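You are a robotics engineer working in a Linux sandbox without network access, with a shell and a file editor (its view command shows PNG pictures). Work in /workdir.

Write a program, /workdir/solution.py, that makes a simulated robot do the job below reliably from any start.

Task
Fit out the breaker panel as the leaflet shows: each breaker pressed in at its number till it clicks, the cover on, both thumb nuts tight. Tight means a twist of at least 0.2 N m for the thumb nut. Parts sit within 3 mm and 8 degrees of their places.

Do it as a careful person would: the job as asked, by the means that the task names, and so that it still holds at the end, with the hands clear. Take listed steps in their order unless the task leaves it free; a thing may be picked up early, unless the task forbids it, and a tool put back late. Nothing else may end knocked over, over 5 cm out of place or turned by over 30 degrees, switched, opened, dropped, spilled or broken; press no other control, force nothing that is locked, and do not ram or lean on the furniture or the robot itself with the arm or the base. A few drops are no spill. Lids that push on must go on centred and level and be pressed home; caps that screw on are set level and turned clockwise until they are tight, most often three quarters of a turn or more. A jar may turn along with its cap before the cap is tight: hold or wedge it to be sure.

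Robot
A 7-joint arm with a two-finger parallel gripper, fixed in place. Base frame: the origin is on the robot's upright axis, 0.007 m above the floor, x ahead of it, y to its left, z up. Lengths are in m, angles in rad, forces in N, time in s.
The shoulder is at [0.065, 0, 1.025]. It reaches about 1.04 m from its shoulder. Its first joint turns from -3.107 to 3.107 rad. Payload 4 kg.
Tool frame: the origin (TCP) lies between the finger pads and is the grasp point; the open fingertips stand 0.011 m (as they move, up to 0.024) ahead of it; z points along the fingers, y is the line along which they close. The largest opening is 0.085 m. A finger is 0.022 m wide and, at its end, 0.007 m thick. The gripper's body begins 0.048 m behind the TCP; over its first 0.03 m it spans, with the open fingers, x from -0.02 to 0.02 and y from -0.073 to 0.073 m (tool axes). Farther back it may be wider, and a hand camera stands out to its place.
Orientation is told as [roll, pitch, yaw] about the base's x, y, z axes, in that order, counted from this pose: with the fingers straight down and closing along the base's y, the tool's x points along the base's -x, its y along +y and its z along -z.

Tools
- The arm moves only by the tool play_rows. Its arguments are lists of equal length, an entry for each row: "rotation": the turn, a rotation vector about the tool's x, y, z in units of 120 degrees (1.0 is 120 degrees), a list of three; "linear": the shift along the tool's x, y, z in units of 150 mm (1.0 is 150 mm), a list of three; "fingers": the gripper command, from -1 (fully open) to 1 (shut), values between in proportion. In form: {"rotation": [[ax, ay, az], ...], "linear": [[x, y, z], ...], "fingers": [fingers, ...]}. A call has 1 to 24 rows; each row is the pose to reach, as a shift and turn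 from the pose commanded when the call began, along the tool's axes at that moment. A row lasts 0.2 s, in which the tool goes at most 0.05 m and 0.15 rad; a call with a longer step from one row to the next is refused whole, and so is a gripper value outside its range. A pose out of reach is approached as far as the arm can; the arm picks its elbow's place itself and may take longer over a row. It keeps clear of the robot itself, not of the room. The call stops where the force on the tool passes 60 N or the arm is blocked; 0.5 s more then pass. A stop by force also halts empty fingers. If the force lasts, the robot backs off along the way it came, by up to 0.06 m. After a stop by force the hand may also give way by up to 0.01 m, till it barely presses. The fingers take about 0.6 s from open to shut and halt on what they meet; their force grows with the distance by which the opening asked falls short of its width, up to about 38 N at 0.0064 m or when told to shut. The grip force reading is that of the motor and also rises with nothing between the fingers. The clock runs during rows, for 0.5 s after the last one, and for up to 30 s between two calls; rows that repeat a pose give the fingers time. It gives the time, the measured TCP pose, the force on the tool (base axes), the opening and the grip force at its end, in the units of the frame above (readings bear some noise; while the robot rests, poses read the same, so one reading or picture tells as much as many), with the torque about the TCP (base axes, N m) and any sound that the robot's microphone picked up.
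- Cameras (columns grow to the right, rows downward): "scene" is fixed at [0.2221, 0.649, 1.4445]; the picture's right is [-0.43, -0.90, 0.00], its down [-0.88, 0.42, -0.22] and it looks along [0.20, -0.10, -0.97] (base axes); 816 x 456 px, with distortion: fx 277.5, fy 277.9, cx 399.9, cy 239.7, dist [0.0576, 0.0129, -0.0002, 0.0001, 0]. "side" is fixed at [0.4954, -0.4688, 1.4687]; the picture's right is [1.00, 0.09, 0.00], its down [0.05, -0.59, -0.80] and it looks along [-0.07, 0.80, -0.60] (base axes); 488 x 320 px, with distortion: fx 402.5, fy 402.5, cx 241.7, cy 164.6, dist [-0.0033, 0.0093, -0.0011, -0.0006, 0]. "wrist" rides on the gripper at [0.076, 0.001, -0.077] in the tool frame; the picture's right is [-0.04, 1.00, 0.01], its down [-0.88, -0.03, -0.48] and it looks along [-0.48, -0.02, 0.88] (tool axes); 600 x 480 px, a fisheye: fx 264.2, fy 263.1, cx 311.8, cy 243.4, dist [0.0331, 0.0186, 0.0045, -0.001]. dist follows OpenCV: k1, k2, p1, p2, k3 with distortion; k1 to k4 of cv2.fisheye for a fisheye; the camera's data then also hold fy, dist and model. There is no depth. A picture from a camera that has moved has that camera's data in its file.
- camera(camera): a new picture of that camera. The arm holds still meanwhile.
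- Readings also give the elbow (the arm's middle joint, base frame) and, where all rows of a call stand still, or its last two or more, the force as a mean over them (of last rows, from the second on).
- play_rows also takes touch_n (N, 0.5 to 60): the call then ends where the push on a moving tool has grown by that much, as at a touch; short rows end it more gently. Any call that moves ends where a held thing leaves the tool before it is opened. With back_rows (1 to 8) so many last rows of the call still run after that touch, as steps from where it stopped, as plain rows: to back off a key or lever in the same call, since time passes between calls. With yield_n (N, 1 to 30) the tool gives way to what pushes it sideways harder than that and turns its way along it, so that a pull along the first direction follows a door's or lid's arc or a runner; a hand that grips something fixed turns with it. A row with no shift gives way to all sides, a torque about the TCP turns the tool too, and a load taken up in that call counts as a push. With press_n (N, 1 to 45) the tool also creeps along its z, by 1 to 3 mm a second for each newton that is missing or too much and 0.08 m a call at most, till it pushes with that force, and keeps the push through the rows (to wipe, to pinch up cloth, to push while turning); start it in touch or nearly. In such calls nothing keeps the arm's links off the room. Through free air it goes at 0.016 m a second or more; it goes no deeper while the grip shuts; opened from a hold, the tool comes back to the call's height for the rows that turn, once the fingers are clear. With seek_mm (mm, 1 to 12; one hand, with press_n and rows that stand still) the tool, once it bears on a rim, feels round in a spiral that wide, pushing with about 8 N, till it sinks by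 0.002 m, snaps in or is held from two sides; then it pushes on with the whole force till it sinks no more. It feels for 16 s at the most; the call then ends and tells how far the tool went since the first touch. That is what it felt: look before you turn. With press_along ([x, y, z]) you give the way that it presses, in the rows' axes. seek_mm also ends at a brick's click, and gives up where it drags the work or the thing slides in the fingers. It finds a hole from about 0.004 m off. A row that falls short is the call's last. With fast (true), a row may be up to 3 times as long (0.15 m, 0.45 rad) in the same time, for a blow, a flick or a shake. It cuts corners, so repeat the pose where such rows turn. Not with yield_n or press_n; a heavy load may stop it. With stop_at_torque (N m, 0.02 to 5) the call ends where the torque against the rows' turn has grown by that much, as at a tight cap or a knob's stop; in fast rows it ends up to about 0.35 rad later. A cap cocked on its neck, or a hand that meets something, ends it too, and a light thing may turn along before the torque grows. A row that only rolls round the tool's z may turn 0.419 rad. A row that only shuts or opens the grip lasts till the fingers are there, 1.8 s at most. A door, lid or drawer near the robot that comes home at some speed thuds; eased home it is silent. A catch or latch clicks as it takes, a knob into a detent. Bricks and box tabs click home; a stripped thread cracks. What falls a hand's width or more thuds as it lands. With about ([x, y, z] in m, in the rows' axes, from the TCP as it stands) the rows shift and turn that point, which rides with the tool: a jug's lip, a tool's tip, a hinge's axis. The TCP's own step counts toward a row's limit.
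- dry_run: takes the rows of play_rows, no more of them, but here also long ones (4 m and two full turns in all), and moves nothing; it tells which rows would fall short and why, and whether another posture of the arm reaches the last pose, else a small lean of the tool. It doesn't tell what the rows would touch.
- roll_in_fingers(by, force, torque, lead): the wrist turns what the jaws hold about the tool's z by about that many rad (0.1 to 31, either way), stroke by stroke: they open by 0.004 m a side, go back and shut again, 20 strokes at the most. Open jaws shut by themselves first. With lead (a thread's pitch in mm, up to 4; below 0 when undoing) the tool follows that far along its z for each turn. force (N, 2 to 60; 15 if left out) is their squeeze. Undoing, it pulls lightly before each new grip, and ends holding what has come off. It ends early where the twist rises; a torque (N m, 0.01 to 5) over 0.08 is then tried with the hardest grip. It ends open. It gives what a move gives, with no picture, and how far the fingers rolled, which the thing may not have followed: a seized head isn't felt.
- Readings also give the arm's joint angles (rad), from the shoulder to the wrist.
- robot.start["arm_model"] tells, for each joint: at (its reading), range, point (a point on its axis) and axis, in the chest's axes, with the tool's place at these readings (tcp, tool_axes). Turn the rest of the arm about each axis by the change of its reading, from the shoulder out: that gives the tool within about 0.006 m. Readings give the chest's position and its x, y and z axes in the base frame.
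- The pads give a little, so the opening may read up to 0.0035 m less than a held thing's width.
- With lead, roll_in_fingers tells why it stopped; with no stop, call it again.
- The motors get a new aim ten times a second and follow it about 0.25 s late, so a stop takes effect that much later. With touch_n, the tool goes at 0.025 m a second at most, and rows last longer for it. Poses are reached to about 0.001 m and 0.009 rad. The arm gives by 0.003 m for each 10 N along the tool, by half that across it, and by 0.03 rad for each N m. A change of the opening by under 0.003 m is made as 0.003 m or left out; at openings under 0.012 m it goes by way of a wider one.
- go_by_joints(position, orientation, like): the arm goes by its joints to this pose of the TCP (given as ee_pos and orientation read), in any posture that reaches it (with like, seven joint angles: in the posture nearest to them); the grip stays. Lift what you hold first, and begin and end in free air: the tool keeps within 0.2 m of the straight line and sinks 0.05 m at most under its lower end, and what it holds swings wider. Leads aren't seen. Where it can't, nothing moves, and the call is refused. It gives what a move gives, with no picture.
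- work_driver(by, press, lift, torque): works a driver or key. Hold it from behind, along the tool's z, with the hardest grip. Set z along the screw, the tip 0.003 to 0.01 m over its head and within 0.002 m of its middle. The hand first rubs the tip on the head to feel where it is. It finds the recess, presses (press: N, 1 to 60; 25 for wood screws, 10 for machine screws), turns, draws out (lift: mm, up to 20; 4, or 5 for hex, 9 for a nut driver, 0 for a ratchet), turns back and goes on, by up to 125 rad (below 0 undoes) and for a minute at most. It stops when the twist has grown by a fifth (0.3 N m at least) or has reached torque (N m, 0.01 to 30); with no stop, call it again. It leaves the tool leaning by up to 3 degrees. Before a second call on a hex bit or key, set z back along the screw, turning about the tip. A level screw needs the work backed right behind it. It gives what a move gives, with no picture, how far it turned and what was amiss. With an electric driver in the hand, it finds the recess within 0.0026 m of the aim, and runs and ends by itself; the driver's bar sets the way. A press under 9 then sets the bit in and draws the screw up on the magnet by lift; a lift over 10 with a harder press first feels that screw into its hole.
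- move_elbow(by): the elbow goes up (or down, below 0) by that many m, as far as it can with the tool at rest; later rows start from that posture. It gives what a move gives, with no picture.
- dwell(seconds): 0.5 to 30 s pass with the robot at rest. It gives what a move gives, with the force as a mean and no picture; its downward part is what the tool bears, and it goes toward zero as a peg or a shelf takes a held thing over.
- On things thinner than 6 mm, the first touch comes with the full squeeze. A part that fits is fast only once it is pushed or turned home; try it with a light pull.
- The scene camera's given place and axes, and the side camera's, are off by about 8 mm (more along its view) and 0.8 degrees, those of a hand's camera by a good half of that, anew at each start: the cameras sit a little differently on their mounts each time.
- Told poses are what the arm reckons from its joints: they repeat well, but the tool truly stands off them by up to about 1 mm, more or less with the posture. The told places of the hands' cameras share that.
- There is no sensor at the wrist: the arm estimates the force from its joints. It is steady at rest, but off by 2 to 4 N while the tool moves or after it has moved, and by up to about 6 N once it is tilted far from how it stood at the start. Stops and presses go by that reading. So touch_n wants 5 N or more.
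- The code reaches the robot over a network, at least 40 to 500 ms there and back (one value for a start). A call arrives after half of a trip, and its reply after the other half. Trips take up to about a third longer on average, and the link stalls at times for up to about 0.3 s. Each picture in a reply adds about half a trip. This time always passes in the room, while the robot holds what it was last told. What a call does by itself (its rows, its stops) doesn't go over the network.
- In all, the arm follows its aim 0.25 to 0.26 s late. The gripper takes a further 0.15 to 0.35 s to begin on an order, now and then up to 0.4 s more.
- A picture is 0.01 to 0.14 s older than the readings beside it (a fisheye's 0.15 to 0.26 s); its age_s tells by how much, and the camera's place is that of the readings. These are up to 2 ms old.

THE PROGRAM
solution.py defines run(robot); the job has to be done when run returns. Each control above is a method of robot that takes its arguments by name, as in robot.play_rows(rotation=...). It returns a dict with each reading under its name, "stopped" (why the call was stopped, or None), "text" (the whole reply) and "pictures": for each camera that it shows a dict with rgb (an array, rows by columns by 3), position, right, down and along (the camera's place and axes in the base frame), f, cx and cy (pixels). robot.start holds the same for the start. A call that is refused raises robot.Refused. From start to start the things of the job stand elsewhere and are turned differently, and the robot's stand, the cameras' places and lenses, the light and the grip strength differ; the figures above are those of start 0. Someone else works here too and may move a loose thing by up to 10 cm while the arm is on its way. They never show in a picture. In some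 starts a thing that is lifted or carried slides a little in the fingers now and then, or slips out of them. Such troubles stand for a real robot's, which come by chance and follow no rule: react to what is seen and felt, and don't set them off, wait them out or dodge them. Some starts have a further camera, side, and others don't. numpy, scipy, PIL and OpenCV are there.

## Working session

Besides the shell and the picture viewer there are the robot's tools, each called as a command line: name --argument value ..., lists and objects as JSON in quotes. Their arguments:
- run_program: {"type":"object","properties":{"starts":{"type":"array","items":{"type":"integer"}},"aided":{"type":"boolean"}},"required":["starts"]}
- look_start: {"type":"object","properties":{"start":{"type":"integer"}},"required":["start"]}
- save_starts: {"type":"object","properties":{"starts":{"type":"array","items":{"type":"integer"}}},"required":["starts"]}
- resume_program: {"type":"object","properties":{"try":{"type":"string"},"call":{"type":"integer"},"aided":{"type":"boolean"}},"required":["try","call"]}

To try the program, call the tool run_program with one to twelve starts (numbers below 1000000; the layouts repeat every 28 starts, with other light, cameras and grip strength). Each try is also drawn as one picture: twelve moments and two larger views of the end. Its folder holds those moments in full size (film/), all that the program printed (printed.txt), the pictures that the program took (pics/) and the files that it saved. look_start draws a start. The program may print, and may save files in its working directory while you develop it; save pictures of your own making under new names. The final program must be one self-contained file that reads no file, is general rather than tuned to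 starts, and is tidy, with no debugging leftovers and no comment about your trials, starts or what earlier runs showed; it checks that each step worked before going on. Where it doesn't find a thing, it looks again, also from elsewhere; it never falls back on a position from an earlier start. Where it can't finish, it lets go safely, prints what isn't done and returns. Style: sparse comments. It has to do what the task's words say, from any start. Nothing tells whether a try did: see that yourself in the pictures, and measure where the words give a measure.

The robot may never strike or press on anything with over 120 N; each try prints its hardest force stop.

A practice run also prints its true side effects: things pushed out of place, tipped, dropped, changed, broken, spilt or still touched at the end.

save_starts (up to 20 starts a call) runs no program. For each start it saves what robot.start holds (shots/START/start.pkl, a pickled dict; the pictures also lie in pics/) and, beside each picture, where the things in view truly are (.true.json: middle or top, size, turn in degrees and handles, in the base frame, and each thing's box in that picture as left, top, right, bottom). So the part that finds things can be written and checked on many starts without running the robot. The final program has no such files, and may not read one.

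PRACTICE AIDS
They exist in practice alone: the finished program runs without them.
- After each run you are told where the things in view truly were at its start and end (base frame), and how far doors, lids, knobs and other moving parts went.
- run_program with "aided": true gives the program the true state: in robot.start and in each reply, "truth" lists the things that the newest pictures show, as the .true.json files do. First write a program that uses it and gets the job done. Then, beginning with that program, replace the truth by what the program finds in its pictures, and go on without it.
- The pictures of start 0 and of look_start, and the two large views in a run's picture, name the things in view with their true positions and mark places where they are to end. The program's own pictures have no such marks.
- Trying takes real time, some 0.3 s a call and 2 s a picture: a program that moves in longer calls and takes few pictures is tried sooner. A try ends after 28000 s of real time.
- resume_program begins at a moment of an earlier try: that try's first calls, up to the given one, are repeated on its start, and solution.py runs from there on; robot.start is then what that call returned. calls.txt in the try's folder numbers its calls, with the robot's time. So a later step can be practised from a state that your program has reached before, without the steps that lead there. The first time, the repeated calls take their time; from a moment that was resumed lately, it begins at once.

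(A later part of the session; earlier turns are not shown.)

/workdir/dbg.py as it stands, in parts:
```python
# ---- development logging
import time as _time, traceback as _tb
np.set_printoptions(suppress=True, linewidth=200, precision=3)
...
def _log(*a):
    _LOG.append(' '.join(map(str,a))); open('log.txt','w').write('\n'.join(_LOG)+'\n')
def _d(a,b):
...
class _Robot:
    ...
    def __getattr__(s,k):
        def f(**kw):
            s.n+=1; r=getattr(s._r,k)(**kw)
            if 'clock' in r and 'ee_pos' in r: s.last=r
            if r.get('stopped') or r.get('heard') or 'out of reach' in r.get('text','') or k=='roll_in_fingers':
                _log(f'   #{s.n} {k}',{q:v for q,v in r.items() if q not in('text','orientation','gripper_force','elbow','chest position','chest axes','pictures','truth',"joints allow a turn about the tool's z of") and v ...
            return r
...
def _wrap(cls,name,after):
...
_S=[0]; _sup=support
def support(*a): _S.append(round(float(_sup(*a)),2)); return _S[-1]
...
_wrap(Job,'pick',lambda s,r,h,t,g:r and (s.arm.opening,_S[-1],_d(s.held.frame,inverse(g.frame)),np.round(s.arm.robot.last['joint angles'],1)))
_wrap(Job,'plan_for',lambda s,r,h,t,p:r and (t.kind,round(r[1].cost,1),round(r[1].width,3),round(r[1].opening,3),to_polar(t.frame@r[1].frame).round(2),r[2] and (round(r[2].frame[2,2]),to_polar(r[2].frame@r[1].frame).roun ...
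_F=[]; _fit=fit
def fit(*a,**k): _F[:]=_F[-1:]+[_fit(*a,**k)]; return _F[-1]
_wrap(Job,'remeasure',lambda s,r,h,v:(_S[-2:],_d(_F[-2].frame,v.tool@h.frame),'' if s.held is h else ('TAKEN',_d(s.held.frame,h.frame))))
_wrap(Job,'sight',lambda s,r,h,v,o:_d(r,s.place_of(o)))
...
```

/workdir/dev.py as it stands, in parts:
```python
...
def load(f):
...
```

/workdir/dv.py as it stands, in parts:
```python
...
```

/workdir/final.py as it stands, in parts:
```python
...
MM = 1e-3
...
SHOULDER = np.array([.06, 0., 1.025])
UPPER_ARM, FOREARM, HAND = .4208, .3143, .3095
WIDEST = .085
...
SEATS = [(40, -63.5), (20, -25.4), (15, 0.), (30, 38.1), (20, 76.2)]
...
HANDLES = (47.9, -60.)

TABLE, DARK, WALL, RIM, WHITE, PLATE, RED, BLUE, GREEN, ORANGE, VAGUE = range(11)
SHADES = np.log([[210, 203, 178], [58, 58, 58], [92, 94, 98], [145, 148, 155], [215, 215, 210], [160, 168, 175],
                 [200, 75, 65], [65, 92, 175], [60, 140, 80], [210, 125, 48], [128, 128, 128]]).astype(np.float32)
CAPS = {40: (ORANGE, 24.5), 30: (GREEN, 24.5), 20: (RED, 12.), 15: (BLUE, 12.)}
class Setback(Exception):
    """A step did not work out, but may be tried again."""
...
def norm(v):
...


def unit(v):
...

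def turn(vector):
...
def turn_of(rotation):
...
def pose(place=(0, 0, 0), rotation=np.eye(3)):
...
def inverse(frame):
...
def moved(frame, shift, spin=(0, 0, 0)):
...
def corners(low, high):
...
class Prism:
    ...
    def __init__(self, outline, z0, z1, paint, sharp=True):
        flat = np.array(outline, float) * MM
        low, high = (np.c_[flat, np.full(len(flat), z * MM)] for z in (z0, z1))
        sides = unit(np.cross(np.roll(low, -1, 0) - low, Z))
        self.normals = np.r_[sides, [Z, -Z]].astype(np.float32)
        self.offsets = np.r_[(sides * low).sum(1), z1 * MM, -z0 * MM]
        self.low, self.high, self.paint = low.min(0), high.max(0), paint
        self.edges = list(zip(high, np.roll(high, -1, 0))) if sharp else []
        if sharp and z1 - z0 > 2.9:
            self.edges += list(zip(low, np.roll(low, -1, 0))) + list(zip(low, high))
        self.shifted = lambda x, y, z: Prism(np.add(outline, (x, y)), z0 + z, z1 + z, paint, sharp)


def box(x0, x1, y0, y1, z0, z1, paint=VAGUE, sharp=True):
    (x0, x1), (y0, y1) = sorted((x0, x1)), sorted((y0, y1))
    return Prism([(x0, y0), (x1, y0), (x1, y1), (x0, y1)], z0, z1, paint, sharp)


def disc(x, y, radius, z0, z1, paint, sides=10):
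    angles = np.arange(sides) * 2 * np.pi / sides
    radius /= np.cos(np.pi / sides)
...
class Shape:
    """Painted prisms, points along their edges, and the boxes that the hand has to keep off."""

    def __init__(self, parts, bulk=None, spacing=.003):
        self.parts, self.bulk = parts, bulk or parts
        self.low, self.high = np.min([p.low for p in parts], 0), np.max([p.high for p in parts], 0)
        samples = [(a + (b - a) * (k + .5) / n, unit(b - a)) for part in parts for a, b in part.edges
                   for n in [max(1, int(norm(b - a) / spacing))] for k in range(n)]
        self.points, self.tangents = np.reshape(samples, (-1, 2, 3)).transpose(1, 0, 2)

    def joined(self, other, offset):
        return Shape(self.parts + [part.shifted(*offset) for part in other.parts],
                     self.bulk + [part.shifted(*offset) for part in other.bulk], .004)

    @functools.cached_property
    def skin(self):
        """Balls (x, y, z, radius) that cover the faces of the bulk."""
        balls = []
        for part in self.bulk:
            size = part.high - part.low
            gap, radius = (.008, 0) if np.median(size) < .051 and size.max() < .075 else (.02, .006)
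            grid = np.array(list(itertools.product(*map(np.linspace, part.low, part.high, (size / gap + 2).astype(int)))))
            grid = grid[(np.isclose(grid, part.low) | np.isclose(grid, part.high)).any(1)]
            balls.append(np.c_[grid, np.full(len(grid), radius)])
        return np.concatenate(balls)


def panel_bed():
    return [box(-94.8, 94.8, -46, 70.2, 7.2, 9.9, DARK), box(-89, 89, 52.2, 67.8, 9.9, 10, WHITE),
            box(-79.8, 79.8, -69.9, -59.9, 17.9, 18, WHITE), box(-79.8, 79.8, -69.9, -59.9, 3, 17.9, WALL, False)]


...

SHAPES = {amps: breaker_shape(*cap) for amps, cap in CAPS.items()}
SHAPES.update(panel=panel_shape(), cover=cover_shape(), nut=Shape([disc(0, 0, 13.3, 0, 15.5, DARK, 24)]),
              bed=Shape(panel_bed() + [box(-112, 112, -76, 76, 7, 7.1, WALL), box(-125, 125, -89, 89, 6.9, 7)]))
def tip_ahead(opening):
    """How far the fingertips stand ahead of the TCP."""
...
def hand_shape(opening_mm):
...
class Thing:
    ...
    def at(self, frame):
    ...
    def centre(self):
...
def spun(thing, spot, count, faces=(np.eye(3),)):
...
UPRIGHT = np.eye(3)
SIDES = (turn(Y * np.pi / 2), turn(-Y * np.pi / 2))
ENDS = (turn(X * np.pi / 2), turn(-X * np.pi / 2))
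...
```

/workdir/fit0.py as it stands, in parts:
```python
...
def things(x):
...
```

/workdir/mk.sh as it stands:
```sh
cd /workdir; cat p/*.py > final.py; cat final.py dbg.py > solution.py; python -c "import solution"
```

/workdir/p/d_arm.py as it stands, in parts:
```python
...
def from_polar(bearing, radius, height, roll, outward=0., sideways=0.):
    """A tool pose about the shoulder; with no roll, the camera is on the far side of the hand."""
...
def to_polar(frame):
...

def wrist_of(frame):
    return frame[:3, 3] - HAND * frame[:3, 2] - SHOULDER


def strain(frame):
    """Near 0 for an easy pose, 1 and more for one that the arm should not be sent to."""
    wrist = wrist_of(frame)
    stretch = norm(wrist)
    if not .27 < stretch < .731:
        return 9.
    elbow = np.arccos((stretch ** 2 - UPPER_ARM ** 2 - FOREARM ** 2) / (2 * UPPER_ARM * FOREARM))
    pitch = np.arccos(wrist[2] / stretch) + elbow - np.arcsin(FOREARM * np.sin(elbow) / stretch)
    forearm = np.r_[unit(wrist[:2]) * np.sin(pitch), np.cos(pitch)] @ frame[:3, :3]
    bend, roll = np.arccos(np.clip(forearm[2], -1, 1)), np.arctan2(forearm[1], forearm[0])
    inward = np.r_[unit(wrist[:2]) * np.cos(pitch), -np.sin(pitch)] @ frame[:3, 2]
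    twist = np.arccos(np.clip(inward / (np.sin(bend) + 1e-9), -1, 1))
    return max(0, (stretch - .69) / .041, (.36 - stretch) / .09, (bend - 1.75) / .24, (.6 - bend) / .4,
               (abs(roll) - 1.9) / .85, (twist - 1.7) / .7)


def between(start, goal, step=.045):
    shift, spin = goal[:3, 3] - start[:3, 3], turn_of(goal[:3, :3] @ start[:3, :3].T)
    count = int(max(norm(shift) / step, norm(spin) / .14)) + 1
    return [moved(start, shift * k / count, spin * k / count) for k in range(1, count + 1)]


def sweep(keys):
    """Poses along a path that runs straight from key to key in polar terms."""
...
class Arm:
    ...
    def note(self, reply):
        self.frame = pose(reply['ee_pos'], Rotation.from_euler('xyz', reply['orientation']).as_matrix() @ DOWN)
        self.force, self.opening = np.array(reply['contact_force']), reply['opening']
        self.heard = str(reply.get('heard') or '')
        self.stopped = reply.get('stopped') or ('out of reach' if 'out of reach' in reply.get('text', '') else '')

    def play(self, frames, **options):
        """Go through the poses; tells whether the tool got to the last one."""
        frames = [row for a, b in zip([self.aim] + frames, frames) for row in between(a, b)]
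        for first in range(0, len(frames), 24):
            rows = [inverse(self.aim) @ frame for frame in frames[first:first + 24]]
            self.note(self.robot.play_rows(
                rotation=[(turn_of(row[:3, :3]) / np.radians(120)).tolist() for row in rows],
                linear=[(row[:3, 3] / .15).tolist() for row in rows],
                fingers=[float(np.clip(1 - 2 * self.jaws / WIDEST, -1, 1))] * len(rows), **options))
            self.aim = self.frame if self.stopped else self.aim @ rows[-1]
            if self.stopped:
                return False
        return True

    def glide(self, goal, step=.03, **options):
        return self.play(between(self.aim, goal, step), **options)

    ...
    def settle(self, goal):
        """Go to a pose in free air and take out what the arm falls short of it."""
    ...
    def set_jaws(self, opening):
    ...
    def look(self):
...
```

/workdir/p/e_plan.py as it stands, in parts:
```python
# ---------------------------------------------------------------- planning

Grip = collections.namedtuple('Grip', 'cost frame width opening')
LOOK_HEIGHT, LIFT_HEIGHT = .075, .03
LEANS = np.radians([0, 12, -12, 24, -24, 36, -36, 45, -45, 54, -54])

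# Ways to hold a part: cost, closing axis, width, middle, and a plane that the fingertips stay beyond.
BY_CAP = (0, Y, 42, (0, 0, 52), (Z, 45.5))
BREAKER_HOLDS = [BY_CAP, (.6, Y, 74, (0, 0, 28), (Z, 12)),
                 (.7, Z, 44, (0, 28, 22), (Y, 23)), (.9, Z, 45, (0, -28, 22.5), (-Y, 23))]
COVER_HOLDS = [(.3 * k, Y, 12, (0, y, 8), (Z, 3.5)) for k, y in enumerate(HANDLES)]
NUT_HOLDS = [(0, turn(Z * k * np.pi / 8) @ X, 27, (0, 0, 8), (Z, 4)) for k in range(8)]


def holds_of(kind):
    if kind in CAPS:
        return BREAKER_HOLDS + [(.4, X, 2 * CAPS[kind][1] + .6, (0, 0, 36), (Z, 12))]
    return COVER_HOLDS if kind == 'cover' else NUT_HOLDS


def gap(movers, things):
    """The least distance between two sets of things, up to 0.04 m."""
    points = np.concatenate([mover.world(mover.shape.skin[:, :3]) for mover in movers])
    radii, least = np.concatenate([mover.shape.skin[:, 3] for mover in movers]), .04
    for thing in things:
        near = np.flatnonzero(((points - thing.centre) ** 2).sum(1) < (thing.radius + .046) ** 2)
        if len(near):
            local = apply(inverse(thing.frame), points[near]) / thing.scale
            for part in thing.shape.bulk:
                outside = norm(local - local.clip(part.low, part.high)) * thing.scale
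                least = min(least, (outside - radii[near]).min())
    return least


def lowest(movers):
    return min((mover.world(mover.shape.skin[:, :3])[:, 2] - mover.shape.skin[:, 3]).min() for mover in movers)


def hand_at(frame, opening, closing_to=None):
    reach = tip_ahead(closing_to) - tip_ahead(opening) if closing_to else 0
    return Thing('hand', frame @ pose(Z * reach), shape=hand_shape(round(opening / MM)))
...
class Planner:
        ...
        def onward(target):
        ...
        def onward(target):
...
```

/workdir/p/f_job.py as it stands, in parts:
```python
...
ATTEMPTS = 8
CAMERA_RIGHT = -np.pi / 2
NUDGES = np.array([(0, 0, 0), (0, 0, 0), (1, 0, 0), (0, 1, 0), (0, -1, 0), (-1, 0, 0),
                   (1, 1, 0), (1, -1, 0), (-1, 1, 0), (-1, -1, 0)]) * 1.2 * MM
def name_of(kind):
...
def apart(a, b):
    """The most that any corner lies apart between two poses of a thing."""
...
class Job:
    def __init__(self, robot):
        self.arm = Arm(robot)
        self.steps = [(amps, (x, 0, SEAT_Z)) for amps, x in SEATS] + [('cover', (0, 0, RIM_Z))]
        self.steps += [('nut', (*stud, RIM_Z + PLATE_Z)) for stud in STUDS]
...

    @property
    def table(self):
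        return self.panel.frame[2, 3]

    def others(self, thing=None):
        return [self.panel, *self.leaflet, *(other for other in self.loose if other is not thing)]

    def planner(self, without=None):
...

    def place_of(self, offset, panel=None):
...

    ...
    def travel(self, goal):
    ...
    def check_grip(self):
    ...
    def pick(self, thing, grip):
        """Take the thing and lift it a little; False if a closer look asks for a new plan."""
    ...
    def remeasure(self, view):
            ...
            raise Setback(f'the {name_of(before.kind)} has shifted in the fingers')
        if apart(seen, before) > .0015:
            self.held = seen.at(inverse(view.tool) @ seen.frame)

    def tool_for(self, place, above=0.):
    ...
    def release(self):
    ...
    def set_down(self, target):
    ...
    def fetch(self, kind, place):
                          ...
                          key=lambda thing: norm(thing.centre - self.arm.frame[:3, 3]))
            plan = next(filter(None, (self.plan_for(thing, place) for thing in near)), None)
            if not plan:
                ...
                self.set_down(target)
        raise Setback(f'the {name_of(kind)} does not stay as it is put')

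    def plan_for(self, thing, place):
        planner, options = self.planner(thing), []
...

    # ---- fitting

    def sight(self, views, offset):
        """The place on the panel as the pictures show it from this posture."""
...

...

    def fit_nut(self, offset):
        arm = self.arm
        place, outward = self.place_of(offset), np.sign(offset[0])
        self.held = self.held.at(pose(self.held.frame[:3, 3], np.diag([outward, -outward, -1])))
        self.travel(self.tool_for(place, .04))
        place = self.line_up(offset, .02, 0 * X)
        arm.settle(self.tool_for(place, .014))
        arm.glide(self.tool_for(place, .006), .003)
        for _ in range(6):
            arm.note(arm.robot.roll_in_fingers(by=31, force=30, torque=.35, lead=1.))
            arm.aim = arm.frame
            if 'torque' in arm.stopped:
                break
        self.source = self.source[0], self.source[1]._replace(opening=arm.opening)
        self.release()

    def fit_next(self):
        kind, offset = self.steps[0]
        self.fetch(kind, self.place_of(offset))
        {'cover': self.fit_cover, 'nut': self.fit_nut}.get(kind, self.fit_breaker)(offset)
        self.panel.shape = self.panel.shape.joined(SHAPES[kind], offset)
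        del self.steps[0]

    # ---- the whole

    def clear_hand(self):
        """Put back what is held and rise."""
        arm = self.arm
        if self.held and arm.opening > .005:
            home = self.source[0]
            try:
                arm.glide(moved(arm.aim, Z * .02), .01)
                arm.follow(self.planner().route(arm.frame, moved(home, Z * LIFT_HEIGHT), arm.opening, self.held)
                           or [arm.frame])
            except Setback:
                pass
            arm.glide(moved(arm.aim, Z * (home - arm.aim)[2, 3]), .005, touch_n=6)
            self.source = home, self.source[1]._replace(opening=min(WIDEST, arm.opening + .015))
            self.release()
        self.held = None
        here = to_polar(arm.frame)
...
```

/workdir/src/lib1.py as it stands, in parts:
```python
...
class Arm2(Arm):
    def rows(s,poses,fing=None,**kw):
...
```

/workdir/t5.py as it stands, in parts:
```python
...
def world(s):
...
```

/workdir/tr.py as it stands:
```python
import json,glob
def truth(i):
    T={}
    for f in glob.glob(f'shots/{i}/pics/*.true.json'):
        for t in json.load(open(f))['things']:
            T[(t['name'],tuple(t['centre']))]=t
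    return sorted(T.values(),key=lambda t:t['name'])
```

View /workdir/v/b.png

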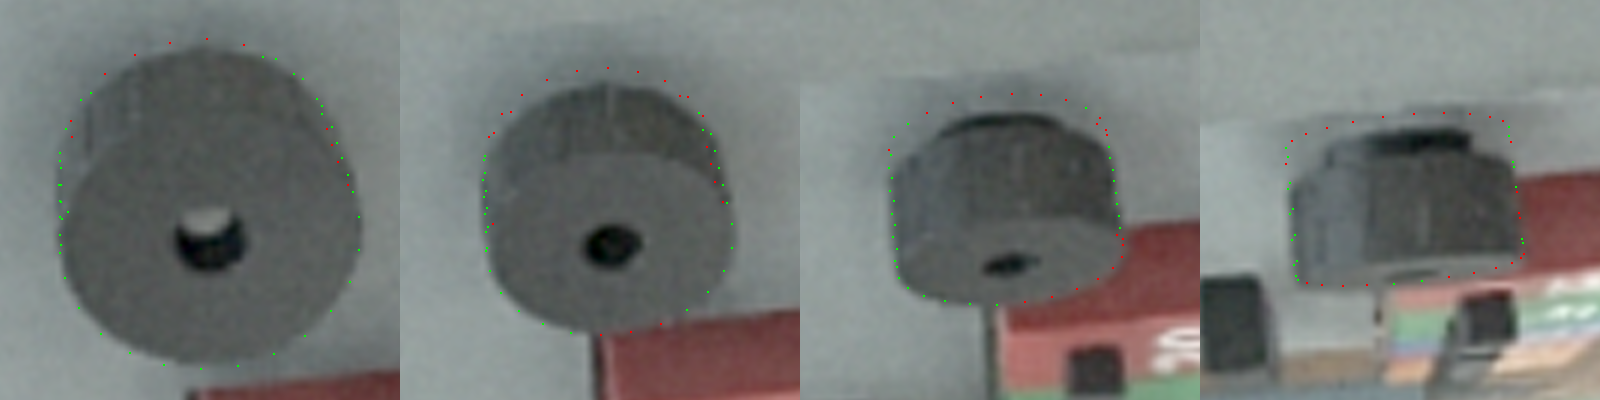

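```bash
cd /workdir && cp -r p p_old1 && python - <<'E'
import re
def sub(f,a,b):
    s=open(f).read(); assert s.count(a)==1,(f,a,s.count(a)); open(f,'w').write(s.replace(a,b))
def cut(f,a,b,new):
    s=open(f).read(); i=s.index(a); j=s.index(b,i); open(f,'w').write(s[:i]+new+s[j:])
open('ed.py','w').write('''def sub(f,a,b):
    f='/workdir/p/'+f+'.py'; s=open(f).read(); assert s.count(a)==1,(f,a,s.count(a)); open(f,'w').write(s.replace(a,b))
def cut(f,a,b,new):
    f='/workdir/p/'+f+'.py'; s=open(f).read(); i=s.index(a); j=s.index(b,i) if b else len(s); open(f,'w').write(s[:i]+new+s[j:])
''')
from ed import *
sub('a_head',"TABLE, DARK, WALL, RIM, WHITE, PLATE, RED, BLUE, GREEN, ORANGE, VAGUE = range(11)","TABLE, BLACK, DARK, WALL, RIM, WHITE, PLATE, RED, BLUE, GREEN, ORANGE, VAGUE = range(12)")
cut('a_head',"SHADES =","CAPS =",'''SHADES = np.log([[210, 203, 178], [25, 25, 25], [58, 58, 58], [92, 94, 98], [145, 148, 155], [215, 215, 210],
                 [160, 168, 175], [200, 75, 65], [65, 92, 175], [60, 140, 80], [210, 125, 48],
                 [128, 128, 128]]).astype(np.float32)
''')
sub('a_head','''z0 + z, z1 + z, paint, sharp)
''','''z0 + z, z1 + z, paint, sharp)

    @functools.cached_property
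    def skin(self):
        """Points on the faces of the bounding box, and the radius that closes the gaps between them."""
        size = self.high - self.low
        gap, radius = (.008, 0) if np.median(size) < .051 and size.max() < .075 else (.02, .006)
        grid = np.array(list(itertools.product(*map(np.linspace, self.low, self.high, (size / gap + 2).astype(int)))))
        return grid[(np.isclose(grid, self.low) | np.isclose(grid, self.high)).any(1)], radius
''')
cut('a_head','''
    @functools.cached_property
    def skin(self):
        """Balls''',"\n\ndef panel_bed","")
sub('a_head',"        samples = [(a","        self.corners = np.array([corners(part.low, part.high) for part in self.bulk])\n        samples = [(a")
sub('a_head','''SHAPES = {amps''','''def nut_shape():
    body = [disc(0, 0, 8.5, 0, 4, DARK, 12), disc(0, 0, 13.2, 4, 15.8, DARK, 20)]
    return Shape(body + [disc(0, 0, 3, z, z + .1, BLACK) for z in (-.1, 15.8)], body)


SHAPES = {amps''')
sub('a_head',"nut=Shape([disc(0, 0, 13.3, 0, 15.5, DARK, 24)])","nut=nut_shape()")
sub('a_head','''    @property
    def radius''','''    @property
    def bottom(self):
        return self.world(self.shape.corners)[..., 2].min()

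    @property
    def radius''')
cut('d_arm',"def wrist_of","def between",'''def wrist_of(frame):
    return frame[..., :3, 3] - HAND * frame[..., :3, 2] - SHOULDER


def strain(frame):
    """Near 0 for an easy pose, 1 and more for one that the arm should not be sent to; takes stacks of poses too."""
    wrist = wrist_of(frame)
    stretch = norm(wrist)
    elbow = np.arccos(np.clip((stretch ** 2 - UPPER_ARM ** 2 - FOREARM ** 2) / (2 * UPPER_ARM * FOREARM), -1, 1))
    pitch = np.arccos(wrist[..., 2] / stretch) + np.arctan2(np.sin(elbow), FOREARM / UPPER_ARM + np.cos(elbow))
    outward, upward = np.einsum('...i,...ij->...j', unit(wrist[..., :2]), frame[..., :2, :3]), frame[..., 2, :3]
    forearm = outward * np.sin(pitch)[..., None] + upward * np.cos(pitch)[..., None]
    bend, roll = np.arccos(np.clip(forearm[..., 2], -1, 1)), np.arctan2(forearm[..., 1], forearm[..., 0])
    inward = outward[..., 2] * np.cos(pitch) - upward[..., 2] * np.sin(pitch)
    twist = np.arccos(np.clip(inward / (np.sin(bend) + 1e-9), -1, 1))
    return np.max([9 * ((stretch < .27) | (stretch > .731)), (stretch - .69) / .041, (.36 - stretch) / .09,
                   (bend - 1.75) / .24, (.6 - bend) / .4, (abs(roll) - 1.9) / .85, (twist - 1.7) / .7], 0)


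''')
cut('d_arm',"    def play(","    def glide",'''    def send(self, rows, **options):
        self.note(self.robot.play_rows(
            rotation=[(turn_of(row[:3, :3]) / np.radians(120)).tolist() for row in rows],
            linear=[(row[:3, 3] / .15).tolist() for row in rows],
            fingers=[float(np.clip(1 - 2 * self.jaws / WIDEST, -1, 1))] * len(rows), **options))
        self.aim = self.frame if self.stopped else self.aim @ rows[-1]
        return not self.stopped

    def play(self, frames, **options):
        """Go through the poses; tells whether the tool got to the last one."""
        frames = [row for a, b in zip([self.aim] + frames, frames) for row in between(a, b)]
        return all(self.send([inverse(self.aim) @ frame for frame in frames[first:first + 24]], **options)
                   for first in range(0, len(frames), 24))

    def roll(self, jaws, angle, step=.41, **options):
        """Set the jaws, then turn about the tool's axis."""
        self.jaws = jaws
        return self.send([pose(rotation=turn(Z * a)) for a in np.linspace(0, angle, int(abs(angle) / step) + 2)],
                         **options)

''')
sub('d_arm',"self.force, self.opening = np.array(reply['contact_force']), reply['opening']","self.force, self.twist, self.opening = np.array(reply['contact_force']), reply['ft_torque'][2], reply['opening']")

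open('p/e_plan.py','w').write('''# ---------------------------------------------------------------- planning

Grip = collections.namedtuple('Grip', 'cost frame width opening')
Move = collections.namedtuple('Move', 'cost grip target')
LOOK_HEIGHT, LIFT_HEIGHT = .075, .03
LEANS = np.radians([0, 12, -12, 24, -24, 36, -36, 45, -45, 54, -54])

# Ways to hold a part: cost, closing axis, width, middle, and a plane that the fingertips stay beyond.
BY_CAP = (0, Y, 42, (0, 0, 52), (Z, 45.5))
BREAKER_HOLDS = [BY_CAP, (.6, Y, 74, (0, 0, 28), (Z, 12)), (1.2, Y, 74, (0, 0, 16), (-Z, -32)),
                 (.7, Z, 44, (0, 28, 22), (Y, 23)), (.9, Z, 45, (0, -28, 22.5), (-Y, 23))]
COVER_HOLDS = [(.3 * k, Y, 12, (0, y, 8), (Z, 3.5)) for k, y in enumerate(HANDLES)]
NUT_HOLDS = [(0, turn(Z * k * np.pi / 8) @ X, 27, (0, 0, 9), fence) for fence in ((Z, 4), (-Z, -12)) for k in range(8)]


def holds_of(kind):
    if kind in CAPS:
        width = 2 * CAPS[kind][1] + .6
        return BREAKER_HOLDS + [(.4, X, width, (0, 0, 36), (Z, 12)), (1., X, width, (0, 0, 16), (-Z, -32))]
    return COVER_HOLDS if kind == 'cover' else NUT_HOLDS


def cheapest(options):
    return sorted(filter(None, options), key=lambda option: option.cost)


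class Obstacles:
    def __init__(self, things):
        self.axes, self.middles, self.halves, self.berths = map(np.array, zip(*(
            (thing.frame[:3, :3], thing.world((part.low + part.high) / 2), (part.high - part.low) * thing.scale / 2,
             .008 * (thing.kind == 'leaflet')) for thing in things for part in thing.shape.bulk)))

    def distances(self, points, boxes=slice(None)):
        local = (points - self.middles[boxes, None]) @ self.axes[boxes]
        return norm(np.maximum(np.abs(local) - self.halves[boxes, None], 0)) - self.berths[boxes, None]

    def clear(self, mover, margin):
        box_corners = mover.world(mover.shape.corners)
        near = self.distances(box_corners.mean(1)) < margin + .006 + norm(box_corners[:, 0] - box_corners[:, 7]) / 2
        return all(self.distances(mover.world(part.skin[0]), boxes).min() > margin + part.skin[1]
                   for part, boxes in zip(mover.shape.bulk, near.T) if boxes.any())


def hand_at(frame, opening, closing_to=None):
    reach = tip_ahead(closing_to) - tip_ahead(opening) if closing_to else 0
    return Thing('hand', frame @ pose(Z * reach), shape=hand_shape(round(opening / MM)))


def grips(thing, holds=None, leans=LEANS):
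    """Tool poses, in the thing's frame, that take it as it lies."""
    up, scale, itself = thing.frame[2, :3], thing.scale * MM, Obstacles([thing])
    floor = thing.bottom - thing.frame[2, 3] + .003
    for hold, lean, sign in itertools.product(holds or holds_of(thing.kind), leans, (1, -1)):
        cost, axis, width, middle, (fence, limit) = hold
        along, width = turn(axis * lean) @ unit(axis * (axis @ up) - up), width * scale
        if abs(axis @ up) > .6 or along @ fence > .02:
            continue
        axes = np.c_[np.cross(sign * axis, along), sign * axis, along]
        for extra, depth in ((0, .01), (.1, .004), (.4, -.003)):
            tip = np.multiply(middle, scale) + along * depth
            for normal, least in ((fence, limit * scale), (up, floor)):
                tip += normal * max(0, least + .011 * abs(normal @ axes[:, 0]) - normal @ tip)
            frame = pose(tip - along * tip_ahead(width), axes)
            if itself.clear(hand_at(thing.frame @ frame, width + .004, width), 0):
                yield Grip(cost + extra, frame, width, None)
            if thing.kind not in CAPS or along @ fence < -.9:
                break


def suited(options, thing, face):
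    """The grips in which the thing can be set down on this face."""
    laid = thing.laid(0 * Z, face).frame
    return [grip for grip in options
            if (laid @ grip.frame)[2, 2] < -.55 and hand_at(laid @ grip.frame, grip.width).bottom > .002]


def fitting_grips(part):
    """The grips in which a part can be put into its place."""
    if part.kind == 'nut':
        return list(grips(part, leans=[0]))
    options = grips(part, leans=LEANS[:5]) if part.kind == 'cover' else grips(part, [BY_CAP], [0])
    return [grip._replace(cost=grip.cost + effort + 2 * norm(grip.frame[:2, 2]) + .3 * (1 - grip.frame[0, 0]))
            for grip in options for effort in [strain(part.frame @ grip.frame)] if effort < 1]


def effort_at(frame):
    """The strain at a grip and over it; infinite where that is too much."""
    worst = np.maximum(strain(frame), strain(pose(Z * LOOK_HEIGHT) @ frame))
    return np.where(worst < 1, worst, np.inf)


def raised(polar, height):
    """A polar pose at another height, drawn in as far as the arm's reach asks."""
    polar = np.r_[polar[:2], height, polar[3:]]
    while norm(wrist_of(from_polar(*polar))) > .73 and polar[1] > .3:
        polar[1] -= .004
    return polar


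class Planner(Obstacles):
    """Chooses grips, places to set things down and paths, clear of the given things."""

    def __init__(self, things, table, ground):
        super().__init__(things)
        self.table, self.ground = table, ground

    def usable(self, thing, grip):
        """The grip with its opening and full cost for the thing as it lies, or None."""
        frame, found = thing.frame @ grip.frame, None
        effort = effort_at(frame)
        for extra, spare, margin in ((.9, .009, .0015), (.3, .014, .004), (0, .022, .008)) if effort < 1 else ():
            opening = min(WIDEST, grip.width + spare)
            hand = hand_at(frame, opening, grip.width)
            if hand.bottom < self.table + .0015 or not self.clear(hand, margin):
                break
            found = grip._replace(cost=grip.cost + extra + effort, opening=opening)
        return found

    def picks(self, thing, options):
        return cheapest(self.usable(thing, grip) for grip in options)

    def route(self, start, goal, opening=WIDEST, load=None):
        """Up, across and down again, as low as there is room; load is a thing in the tool's frame."""
        a, b = to_polar(start), to_polar(goal)
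        for via_middle, rise, wind in itertools.product((False, True), (0, .025, .05, .08, .12, .17), (0, 1, -1)):
            end = b + [0, 0, 0, wind * 2 * np.pi, 0, 0]
            if abs(end[3] - a[3]) > 6.2:
                continue
            keys = [raised(key, max(a[2], b[2]) + rise) for key in (a, end)]
            if via_middle:
                keys[1:1] = [np.r_[key[0], np.clip(key[1], .46, .56), key[2:4], 0, 0] for key in keys]
            across = [from_polar(*keys[0])] + sweep(keys)
            if strain(np.array(across)).max() < max(1.1, strain(start) + .1) and \\
                    all(self.free(frame, opening, load) for frame in across):
                return sweep([a, *keys, end])
        return None

    def free(self, frame, opening, load):
        movers = [hand_at(frame, opening)] + ([load.at(frame @ load.frame)] if load else [])
        return all(mover.bottom > self.table + .012 and self.clear(mover, .012) for mover in movers)

    def reachable(self, start, thing, picks):
        return (grip for grip in picks
                if start is None or self.route(start, moved(thing.frame @ grip.frame, Z * LOOK_HEIGHT)))

    def spots(self, thing):
        """Places on the table, with a cost that favours near and roomy ones."""
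        shifts = np.array(list(itertools.product(*[np.arange(-.6, .61, .02)] * 2, [0])))
        points = np.r_[thing.centre[:2], self.table] + shifts
        room = self.distances(points).min(0) - thing.radius
        costs, found = 3 * norm(shifts) + 12 * np.maximum(0, .04 - room), []
        for k in np.argsort(costs):
            if len(found) < 14 and room[k] > -.02 and .33 < norm(points[k, :2] - SHOULDER[:2]) < .8 and \\
                    cv2.pointPolygonTest(self.ground, points[k, :2].tolist(), True) > .03 and \\
                    all(norm(points[k] - spot) > .05 for _, spot in found):
                found.append((costs[k], points[k]))
        return found

    def transfer(self, start, thing, picks, spots, face, next_grips, onward):
        """The cheapest move that sets the thing down on this face, where one of the next grips can take it.

        onward gives the cheapest way on from a target and its usable next grips, or None.
        """
        picks = list(itertools.islice(self.reachable(start, thing, suited(picks, thing, face)), 8))
        if not (picks and spots and next_grips):
            return None
        costs, targets = zip(*((cost + .15 * norm(turn_of(target.frame[:3, :3] @ thing.frame[:3, :3].T)), target)
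                               for cost, spot in spots for target in spun(thing, spot, 16, [face])))
        frames = np.array([target.frame for target in targets])[:, None]
        now, later = (effort_at(frames @ [grip.frame for grip in options]) + [grip.cost for grip in options]
                      for options in (picks, next_grips))
        hopes = (now.T + costs + later.min(1)).T

        @functools.cache
        def way_on(k):
            options = self.clear(targets[k], .012) and self.picks(targets[k], next_grips)
            return options and onward(targets[k], options)

        found = []
        for k, j in zip(*np.unravel_index(np.argsort(hopes, None), hopes.shape)):
            bound = found[-1].cost - .1 if found else np.inf
            if hopes[k, j] >= bound or way_on.cache_info().currsize > (12 if found else 60):
                break
            placed = self.usable(targets[k], picks[j])
            cost = costs[k] + placed.cost + way_on(k).cost if placed and way_on(k) else np.inf
            ends = (moved(end.frame @ picks[j].frame, Z * LIFT_HEIGHT) for end in (thing, targets[k]))
            if cost < bound and (start is None or self.route(*ends, placed.width, thing.at(inverse(placed.frame)))):
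                found.append(Move(cost, placed._replace(opening=min(placed.opening, picks[j].opening)), targets[k]))
        return found[-1] if found else None

    def next_move(self, start, thing, place):
        """Take the thing for fitting, or else stand it up, or else lay it where it can be stood up."""
        def stand_up(start, thing, picks, spots):
            return self.transfer(start, thing, picks, spots, UPRIGHT, fitting, lambda _, options: options[0])

        def stand_up_there(target, options):
            return stand_up(None, target, options, [(.5, np.r_[target.centre[:2], self.table])])

        def rolling(grip):
            end = 0 if thing.kind == 'nut' else to_polar(place @ grip.frame)[3]
            return grip._replace(cost=grip.cost + .1 * abs(to_polar(thing.frame @ grip.frame)[3] - end))

        fitting = fitting_grips(thing.at(place))
        direct = self.picks(thing, map(rolling, fitting)) if thing.frame[2, 2] > .85 else []
        for grip in self.reachable(start, thing, direct):
            return Move(grip.cost, grip, None)
        picks, spots = self.picks(thing, grips(thing)), self.spots(thing)
        moves = cheapest([stand_up(start, thing, picks, spots)])
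        for faces, enough in ((SIDES, 2.7), (ENDS, 6)) if thing.kind != 'cover' else ():
            for face in faces if not moves or moves[0].cost > enough else ():
                next_grips = cheapest(suited(grips(thing.laid(0 * Z, face)), thing, UPRIGHT))[:24]
                moves = cheapest(moves + [self.transfer(start, thing, picks, spots, face, next_grips, stand_up_there)])
        return moves[0] if moves else None


''')
cut('f_job',"            plan = next(filter","        raise Setback(f'the {name_of(kind)} does not stay",'''            moves = ((thing, self.planner(thing).next_move(self.arm.frame, thing, place)) for thing in near)
            thing, move = next((entry for entry in moves if entry[1]), (None, None))
            if not move:
                raise Setback(f'there is no way to take the {name_of(kind)}' if near else f'no {name_of(kind)} is seen')
            if self.pick(thing, move.grip):
                if not move.target:
                    return
                self.set_down(move.target)
''')
cut('f_job',"    def plan_for","    # ---- fitting","")
cut('f_job',"    def fit_nut","    def fit_next",'''    def fit_nut(self, offset):
        """The strokes are short and lie across the row of breakers, so that the open fingers stay off it."""
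        arm, outward = self.arm, np.sign(offset[0])
        self.held = self.held.at(pose(self.held.frame[:3, 3], turn(Z * .7) @ np.diag([outward, -outward, -1])))
        self.travel(self.tool_for(self.place_of(offset), .04))
        place = self.sight([arm.look()], offset)
        if not any(self.start_thread(moved(place, 1.5 * nudge)) for nudge in NUDGES[1:6]):
            raise Setback('the nut does not take on its stud')
        loose = self.source[1].width + .006
        self.held, self.source = None, (None, self.source[1]._replace(opening=loose))
        first = pose(np.r_[(place + arm.frame)[:2, 3] / 2, place[2, 3] + .0045 + tip_ahead(loose)],
                     place[:3, :3] @ np.diag([outward, -outward, -1]) @ turn(-Z * .7))
        tight = self.tighten(first, loose)
        self.release()
        if not tight:
            raise Setback('the nut does not get tight')

    def start_thread(self, place):
        """Feel the nut onto its stud, turn it under a light push, and try it with a light pull."""
        arm = self.arm
        arm.settle(self.tool_for(place, .02))
        self.check_grip()
        arm.send([pose()] * 3, press_n=10, seek_mm=5)
        arm.aim = arm.frame
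        arm.glide(moved(arm.aim, -Z * .0035))
        arm.roll(0, STROKE, .21)
        self.check_grip()
        before = arm.frame[2, 3]
        arm.glide(moved(arm.aim, Z * .007))
        caught = arm.frame[2, 3] - before < .001 and arm.force[2] < -2
        arm.glide(moved(arm.aim, Z * (-.0035 if caught else .014)))
        return caught

    def tighten(self, first, loose):
        arm, idle, firm, astray = self.arm, [], 0, True
        for _ in range(50):
            if astray:
                arm.set_jaws(loose)
                arm.settle(first)
            else:
                arm.roll(loose, -STROKE)
            idle.append(arm.twist)
            astray = not arm.roll(0, STROKE, .21, stop_at_torque=.4) or arm.twist - np.median(idle) > .28
            if astray:
                twists = []
                for _ in range(5):
                    arm.roll(0, .05)
                    twists.append(arm.twist - np.median(idle))
                firm += np.mean(twists) > 1.4 * TIGHT
                if np.mean(twists) > 2.2 * TIGHT or firm == 3:
                    return True
        return False

''')
sub('f_job',"CAMERA_RIGHT =","TIGHT, STROKE = .2, 1.2\nCAMERA_RIGHT =")
E
cat t5.py; python - <<'E'
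from tr import truth
print(sorted({(t['name'][-5:],t['tilt']) for s in range(40) for t in truth(s)}))
E
```

```text
from dv import *
def world(s):
    W=[]
    for k,f,sc,parts in pickle.load(open(f'v/w{s}.pkl','rb')):
        W.append(Thing(k,f,sc,Shape([box(l[0]/MM,h[0]/MM,l[1]/MM,h[1]/MM,l[2]/MM,h[2]/MM) for l,h in parts]) if k=='leaflet' else None))
    return W
def sim(s):
    W=world(s); P=W[0]; table=P.frame[2,3]; ground=cv2.convexHull(np.concatenate([t.outline for t in W])[:,:2].astype(np.float32))
    start=from_polar(*to_polar(P.frame)[:2],table+.2,-1.57); out=[]
    for amps,x in SEATS+[('cover',0),('nut',0),('nut',0)]:
        t=min([t for t in W if t.kind==amps],key=lambda t:norm(t.centre-P.centre)); W.remove(t); pl=Planner(W,table,ground); t0=time.time(); o=f'{amps}@{to_polar(t.frame)[1]:.2f}'
        for k in range(4):
            g=pl.fitting_picks(t)
            if g: o+=f' F{min(u.cost for u in g):.1f}'; break
            p=pl.regrip(start,t)
            if not p: o+=' FAIL'; break
            o+=f" {'U' if p[2].frame[2,2]>.9 else 'S'}{p[0]:.1f}/w{p[1].width*1e3:.0f}/{norm(p[2].centre-t.centre)*100:.0f}cm"; t=p[2]
        out.append(o+(f' ({time.time()-t0:.0f}s)' if time.time()-t0>3 else ''))
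    print(s,' | '.join(out),flush=True)
if __name__=='__main__':
    for s in map(int,sys.argv[1:]): sim(s)
[('aflet', 0), ('b nut', 0), ('cover', 0), ('eaker', 0), ('eaker', 90)]
```

```bash
cd /workdir && cat > t5.py <<'E'
from dv import *
def world(f):
    W=[]
    for k,f,sc,parts in pickle.load(open(f,'rb')):
        W.append(Thing(k,f,sc,Shape([box(l[0]/MM,h[0]/MM,l[1]/MM,h[1]/MM,l[2]/MM,h[2]/MM) for l,h in parts]) if k=='leaflet' else None))
    return W
def sim(s):
    W=world(s); P=W[0]; table=P.frame[2,3]; ground=cv2.convexHull(np.concatenate([t.outline for t in W])[:,:2].astype(np.float32))
    start=from_polar(*to_polar(P.frame)[:2],table+.2,-1.57); out=[]
    for amps,x in SEATS+[('cover',0),('nut',0),('nut',0)]:
        t=min([t for t in W if t.kind==amps],key=lambda t:norm(t.centre-P.centre)); W.remove(t); pl=Planner(W,table,ground); t0=time.time(); o=f'{amps}@{to_polar(t.frame)[1]:.2f}'
        place=P.frame@pose([x*MM,0,.01])
        for k in range(4):
            p=pl.next_move(start,t,place)
            if not p: o+=' FAIL'; break
            if not p.target: o+=f' F{p.cost:.1f}'; break
            o+=f" {'U' if p[2].frame[2,2]>.9 else 'S'}{p[0]:.1f}/w{p[1].width*1e3:.0f}/{norm(p[2].centre-t.centre)*100:.0f}"; t=p[2]
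        out.append(o+(f' ({time.time()-t0:.0f}s)' if time.time()-t0>3 else ''))
    print(s[-18:],' | '.join(out),flush=True)
if __name__=='__main__':
    for s in sys.argv[1:]: sim(s)
E
time python t5.py v/w*.pkl
```

```text
v/w13.pkl 40@0.54 S1.5/w40/8 U0.7/w40/1 F0.6 | 20@0.43 S2.7/w42/24 U0.7/w40/2 F0.1 | 15@0.51 U0.9/w40/2 F0.3 | 30@0.57 U1.1/w40/5 F0.0 | 20@0.66 U0.5/w40/2 F0.3 | cover@0.65 F0.2 | nut@0.40 F0.4 | nut@0.44 F0.2
v/w15.pkl 40@0.60 S1.4/w40/0 U0.7/w40/1 F0.0 | 20@0.39 U1.9/w40/20 F0.0 | 15@0.48 U1.4/w40/3 F0.3 | 30@0.74 U0.6/w40/10 F0.0 | 20@0.56 U0.7/w40/2 F0.0 | cover@0.73 F0.8 | nut@0.38 F0.5 | nut@0.46 F0.1
v/w16.pkl 40@0.64 U1.0/w40/1 F0.0 | 20@0.44 S1.9/w40/2 U1.1/w40/2 F0.3 | 15@0.59 F0.7 | 30@0.64 S1.0/w40/0 U0.4/w40/1 F0.3 | 20@0.52 U0.8/w40/2 F0.0 | cover@0.58 F0.2 | nut@0.51 F0.0 | nut@0.39 F0.4
v/w19.pkl 40@0.67 S3.0/w41/7 U1.1/w41/1 F0.5 | 20@0.63 S2.0/w73/3 U0.7/w41/2 F0.1 | 15@0.56 U0.9/w41/9 F0.0 | 30@0.75 S2.4/w44/11 U0.6/w41/1 F0.4 | 20@0.75 U0.6/w41/11 F0.0 | cover@0.60 F0.1 | nut@0.44 F0.6 | nut@0.39 F0.5
v/w21.pkl 40@0.64 U0.6/w40/1 F0.3 | 20@0.41 S3.0/w40/3 U2.0/w40/2 F0.4 | 15@0.56 F0.7 | 30@0.48 U1.3/w40/3 F0.1 | 20@0.54 U0.8/w40/2 F0.3 | cover@0.57 F0.1 | nut@0.36 F0.5 | nut@0.42 F0.2
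v/w24.pkl 40@0.65 S1.6/w41/0 U1.0/w41/1 F0.6 | 20@0.47 S2.1/w41/2 U1.4/w41/2 F0.2 | 15@0.60 U0.7/w41/2 F0.5 | 30@0.81 S2.5/w43/12 U0.6/w41/8 F0.4 | 20@0.68 U2.2/w73/8 F0.4 | cover@0.54 F0.4 | nut@0.34 F0.6 | nut@0.34 F0.6
v/w26.pkl 40@0.73 S1.9/w44/11 U0.8/w44/1 F0.0 | 20@0.53 U1.0/w44/6 F0.3 | 15@0.40 U1.8/w77/2 F0.3 | 30@0.59 S1.1/w44/0 U0.6/w44/1 F0.0 | 20@0.64 S1.0/w44/0 U0.4/w44/2 F0.0 | cover@0.53 F0.1 | nut@0.30 F0.8 | nut@0.37 F0.5
v/w34.pkl 40@0.80 S3.7/w44/9 U2.4/w44/43 F0.4 | 20@0.44 U2.0/w44/2 F0.4 | 15@0.59 S1.8/w44/0 U1.1/w44/2 F0.0 | 30@0.59 U1.1/w44/8 F0.3 | 20@0.66 F0.7 | cover@0.71 F1.0 | nut@0.36 F0.5 | nut@0.45 F0.0
v/w35.pkl 40@0.58 U2.1/w42/7 F0.4 | 20@0.40 U1.9/w42/2 F0.0 | 15@0.30 S3.1/w45/13 U1.2/w42/10 F0.3 | 30@0.69 U1.1/w42/6 F0.0 | 20@0.55 U0.8/w42/2 F0.0 | cover@0.57 F0.0 | nut@0.36 F0.6 | nut@0.49 F0.0
real	0m16.107s
user	0m16.047s
sys	0m0.207s
```

```bash
cd /workdir && python - <<'E'
from ed import *
sub('f_job',"        if apart(seen, before) > .0015:","        if apart(seen, before) > .001 and score > support([view], before, self.others()) + .2:")
s=open('dbg.py').read()
i=s.index("_wrap(Job,'plan_for'"); j=s.index('\n',i)
s=s[:i]+"""_wrap(Planner,'next_move',lambda s,r,h,st,t,p:r and f"{t.kind} c{r.cost:.1f} w{r.grip.width:.3f} o{r.grip.opening:.3f} {to_polar(t.frame@r.grip.frame).round(2)} -> {r.target and (round(r.target.frame[2,2]),to_polar(r.target.frame@r.grip.frame).round(2))}")
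_wrap(Job,'start_thread',lambda s,r,h,p:(bool(r),_d(s.arm.frame@s.held.frame,p)))
_wrap(Job,'tighten',lambda s,r,h,f,l:(r,_T[-22:],len(_T),_T.clear()))
_T=[]
_wrap(Arm,'roll',lambda s,r,h,j,*a:_T.append(s.twist) if j==0 else None)"""+s[j:]
s=s.replace("(_S[-2:],_d(_F[-2]","(_S[-3:],_d(_F[-2]")
s=s.replace("'text','orientation',","'text','orientation','joint angles','mean force','ft_torque','clock',")
s=s.replace("_LOG.append(' '.join(map(str,a)))","_LOG.append(_re.sub(r' +',' ',_re.sub(r'array|np.float64|[(),\\']','',' '.join(map(str,a)))))").replace("import time as _time,","import re as _re, time as _time,")
s=s.replace("and v is not None})","and v is not None and not q.startswith('stopped in')})")
open('dbg.py','w').write(s)
E
sh mk.sh
```

```text
(no output)
```

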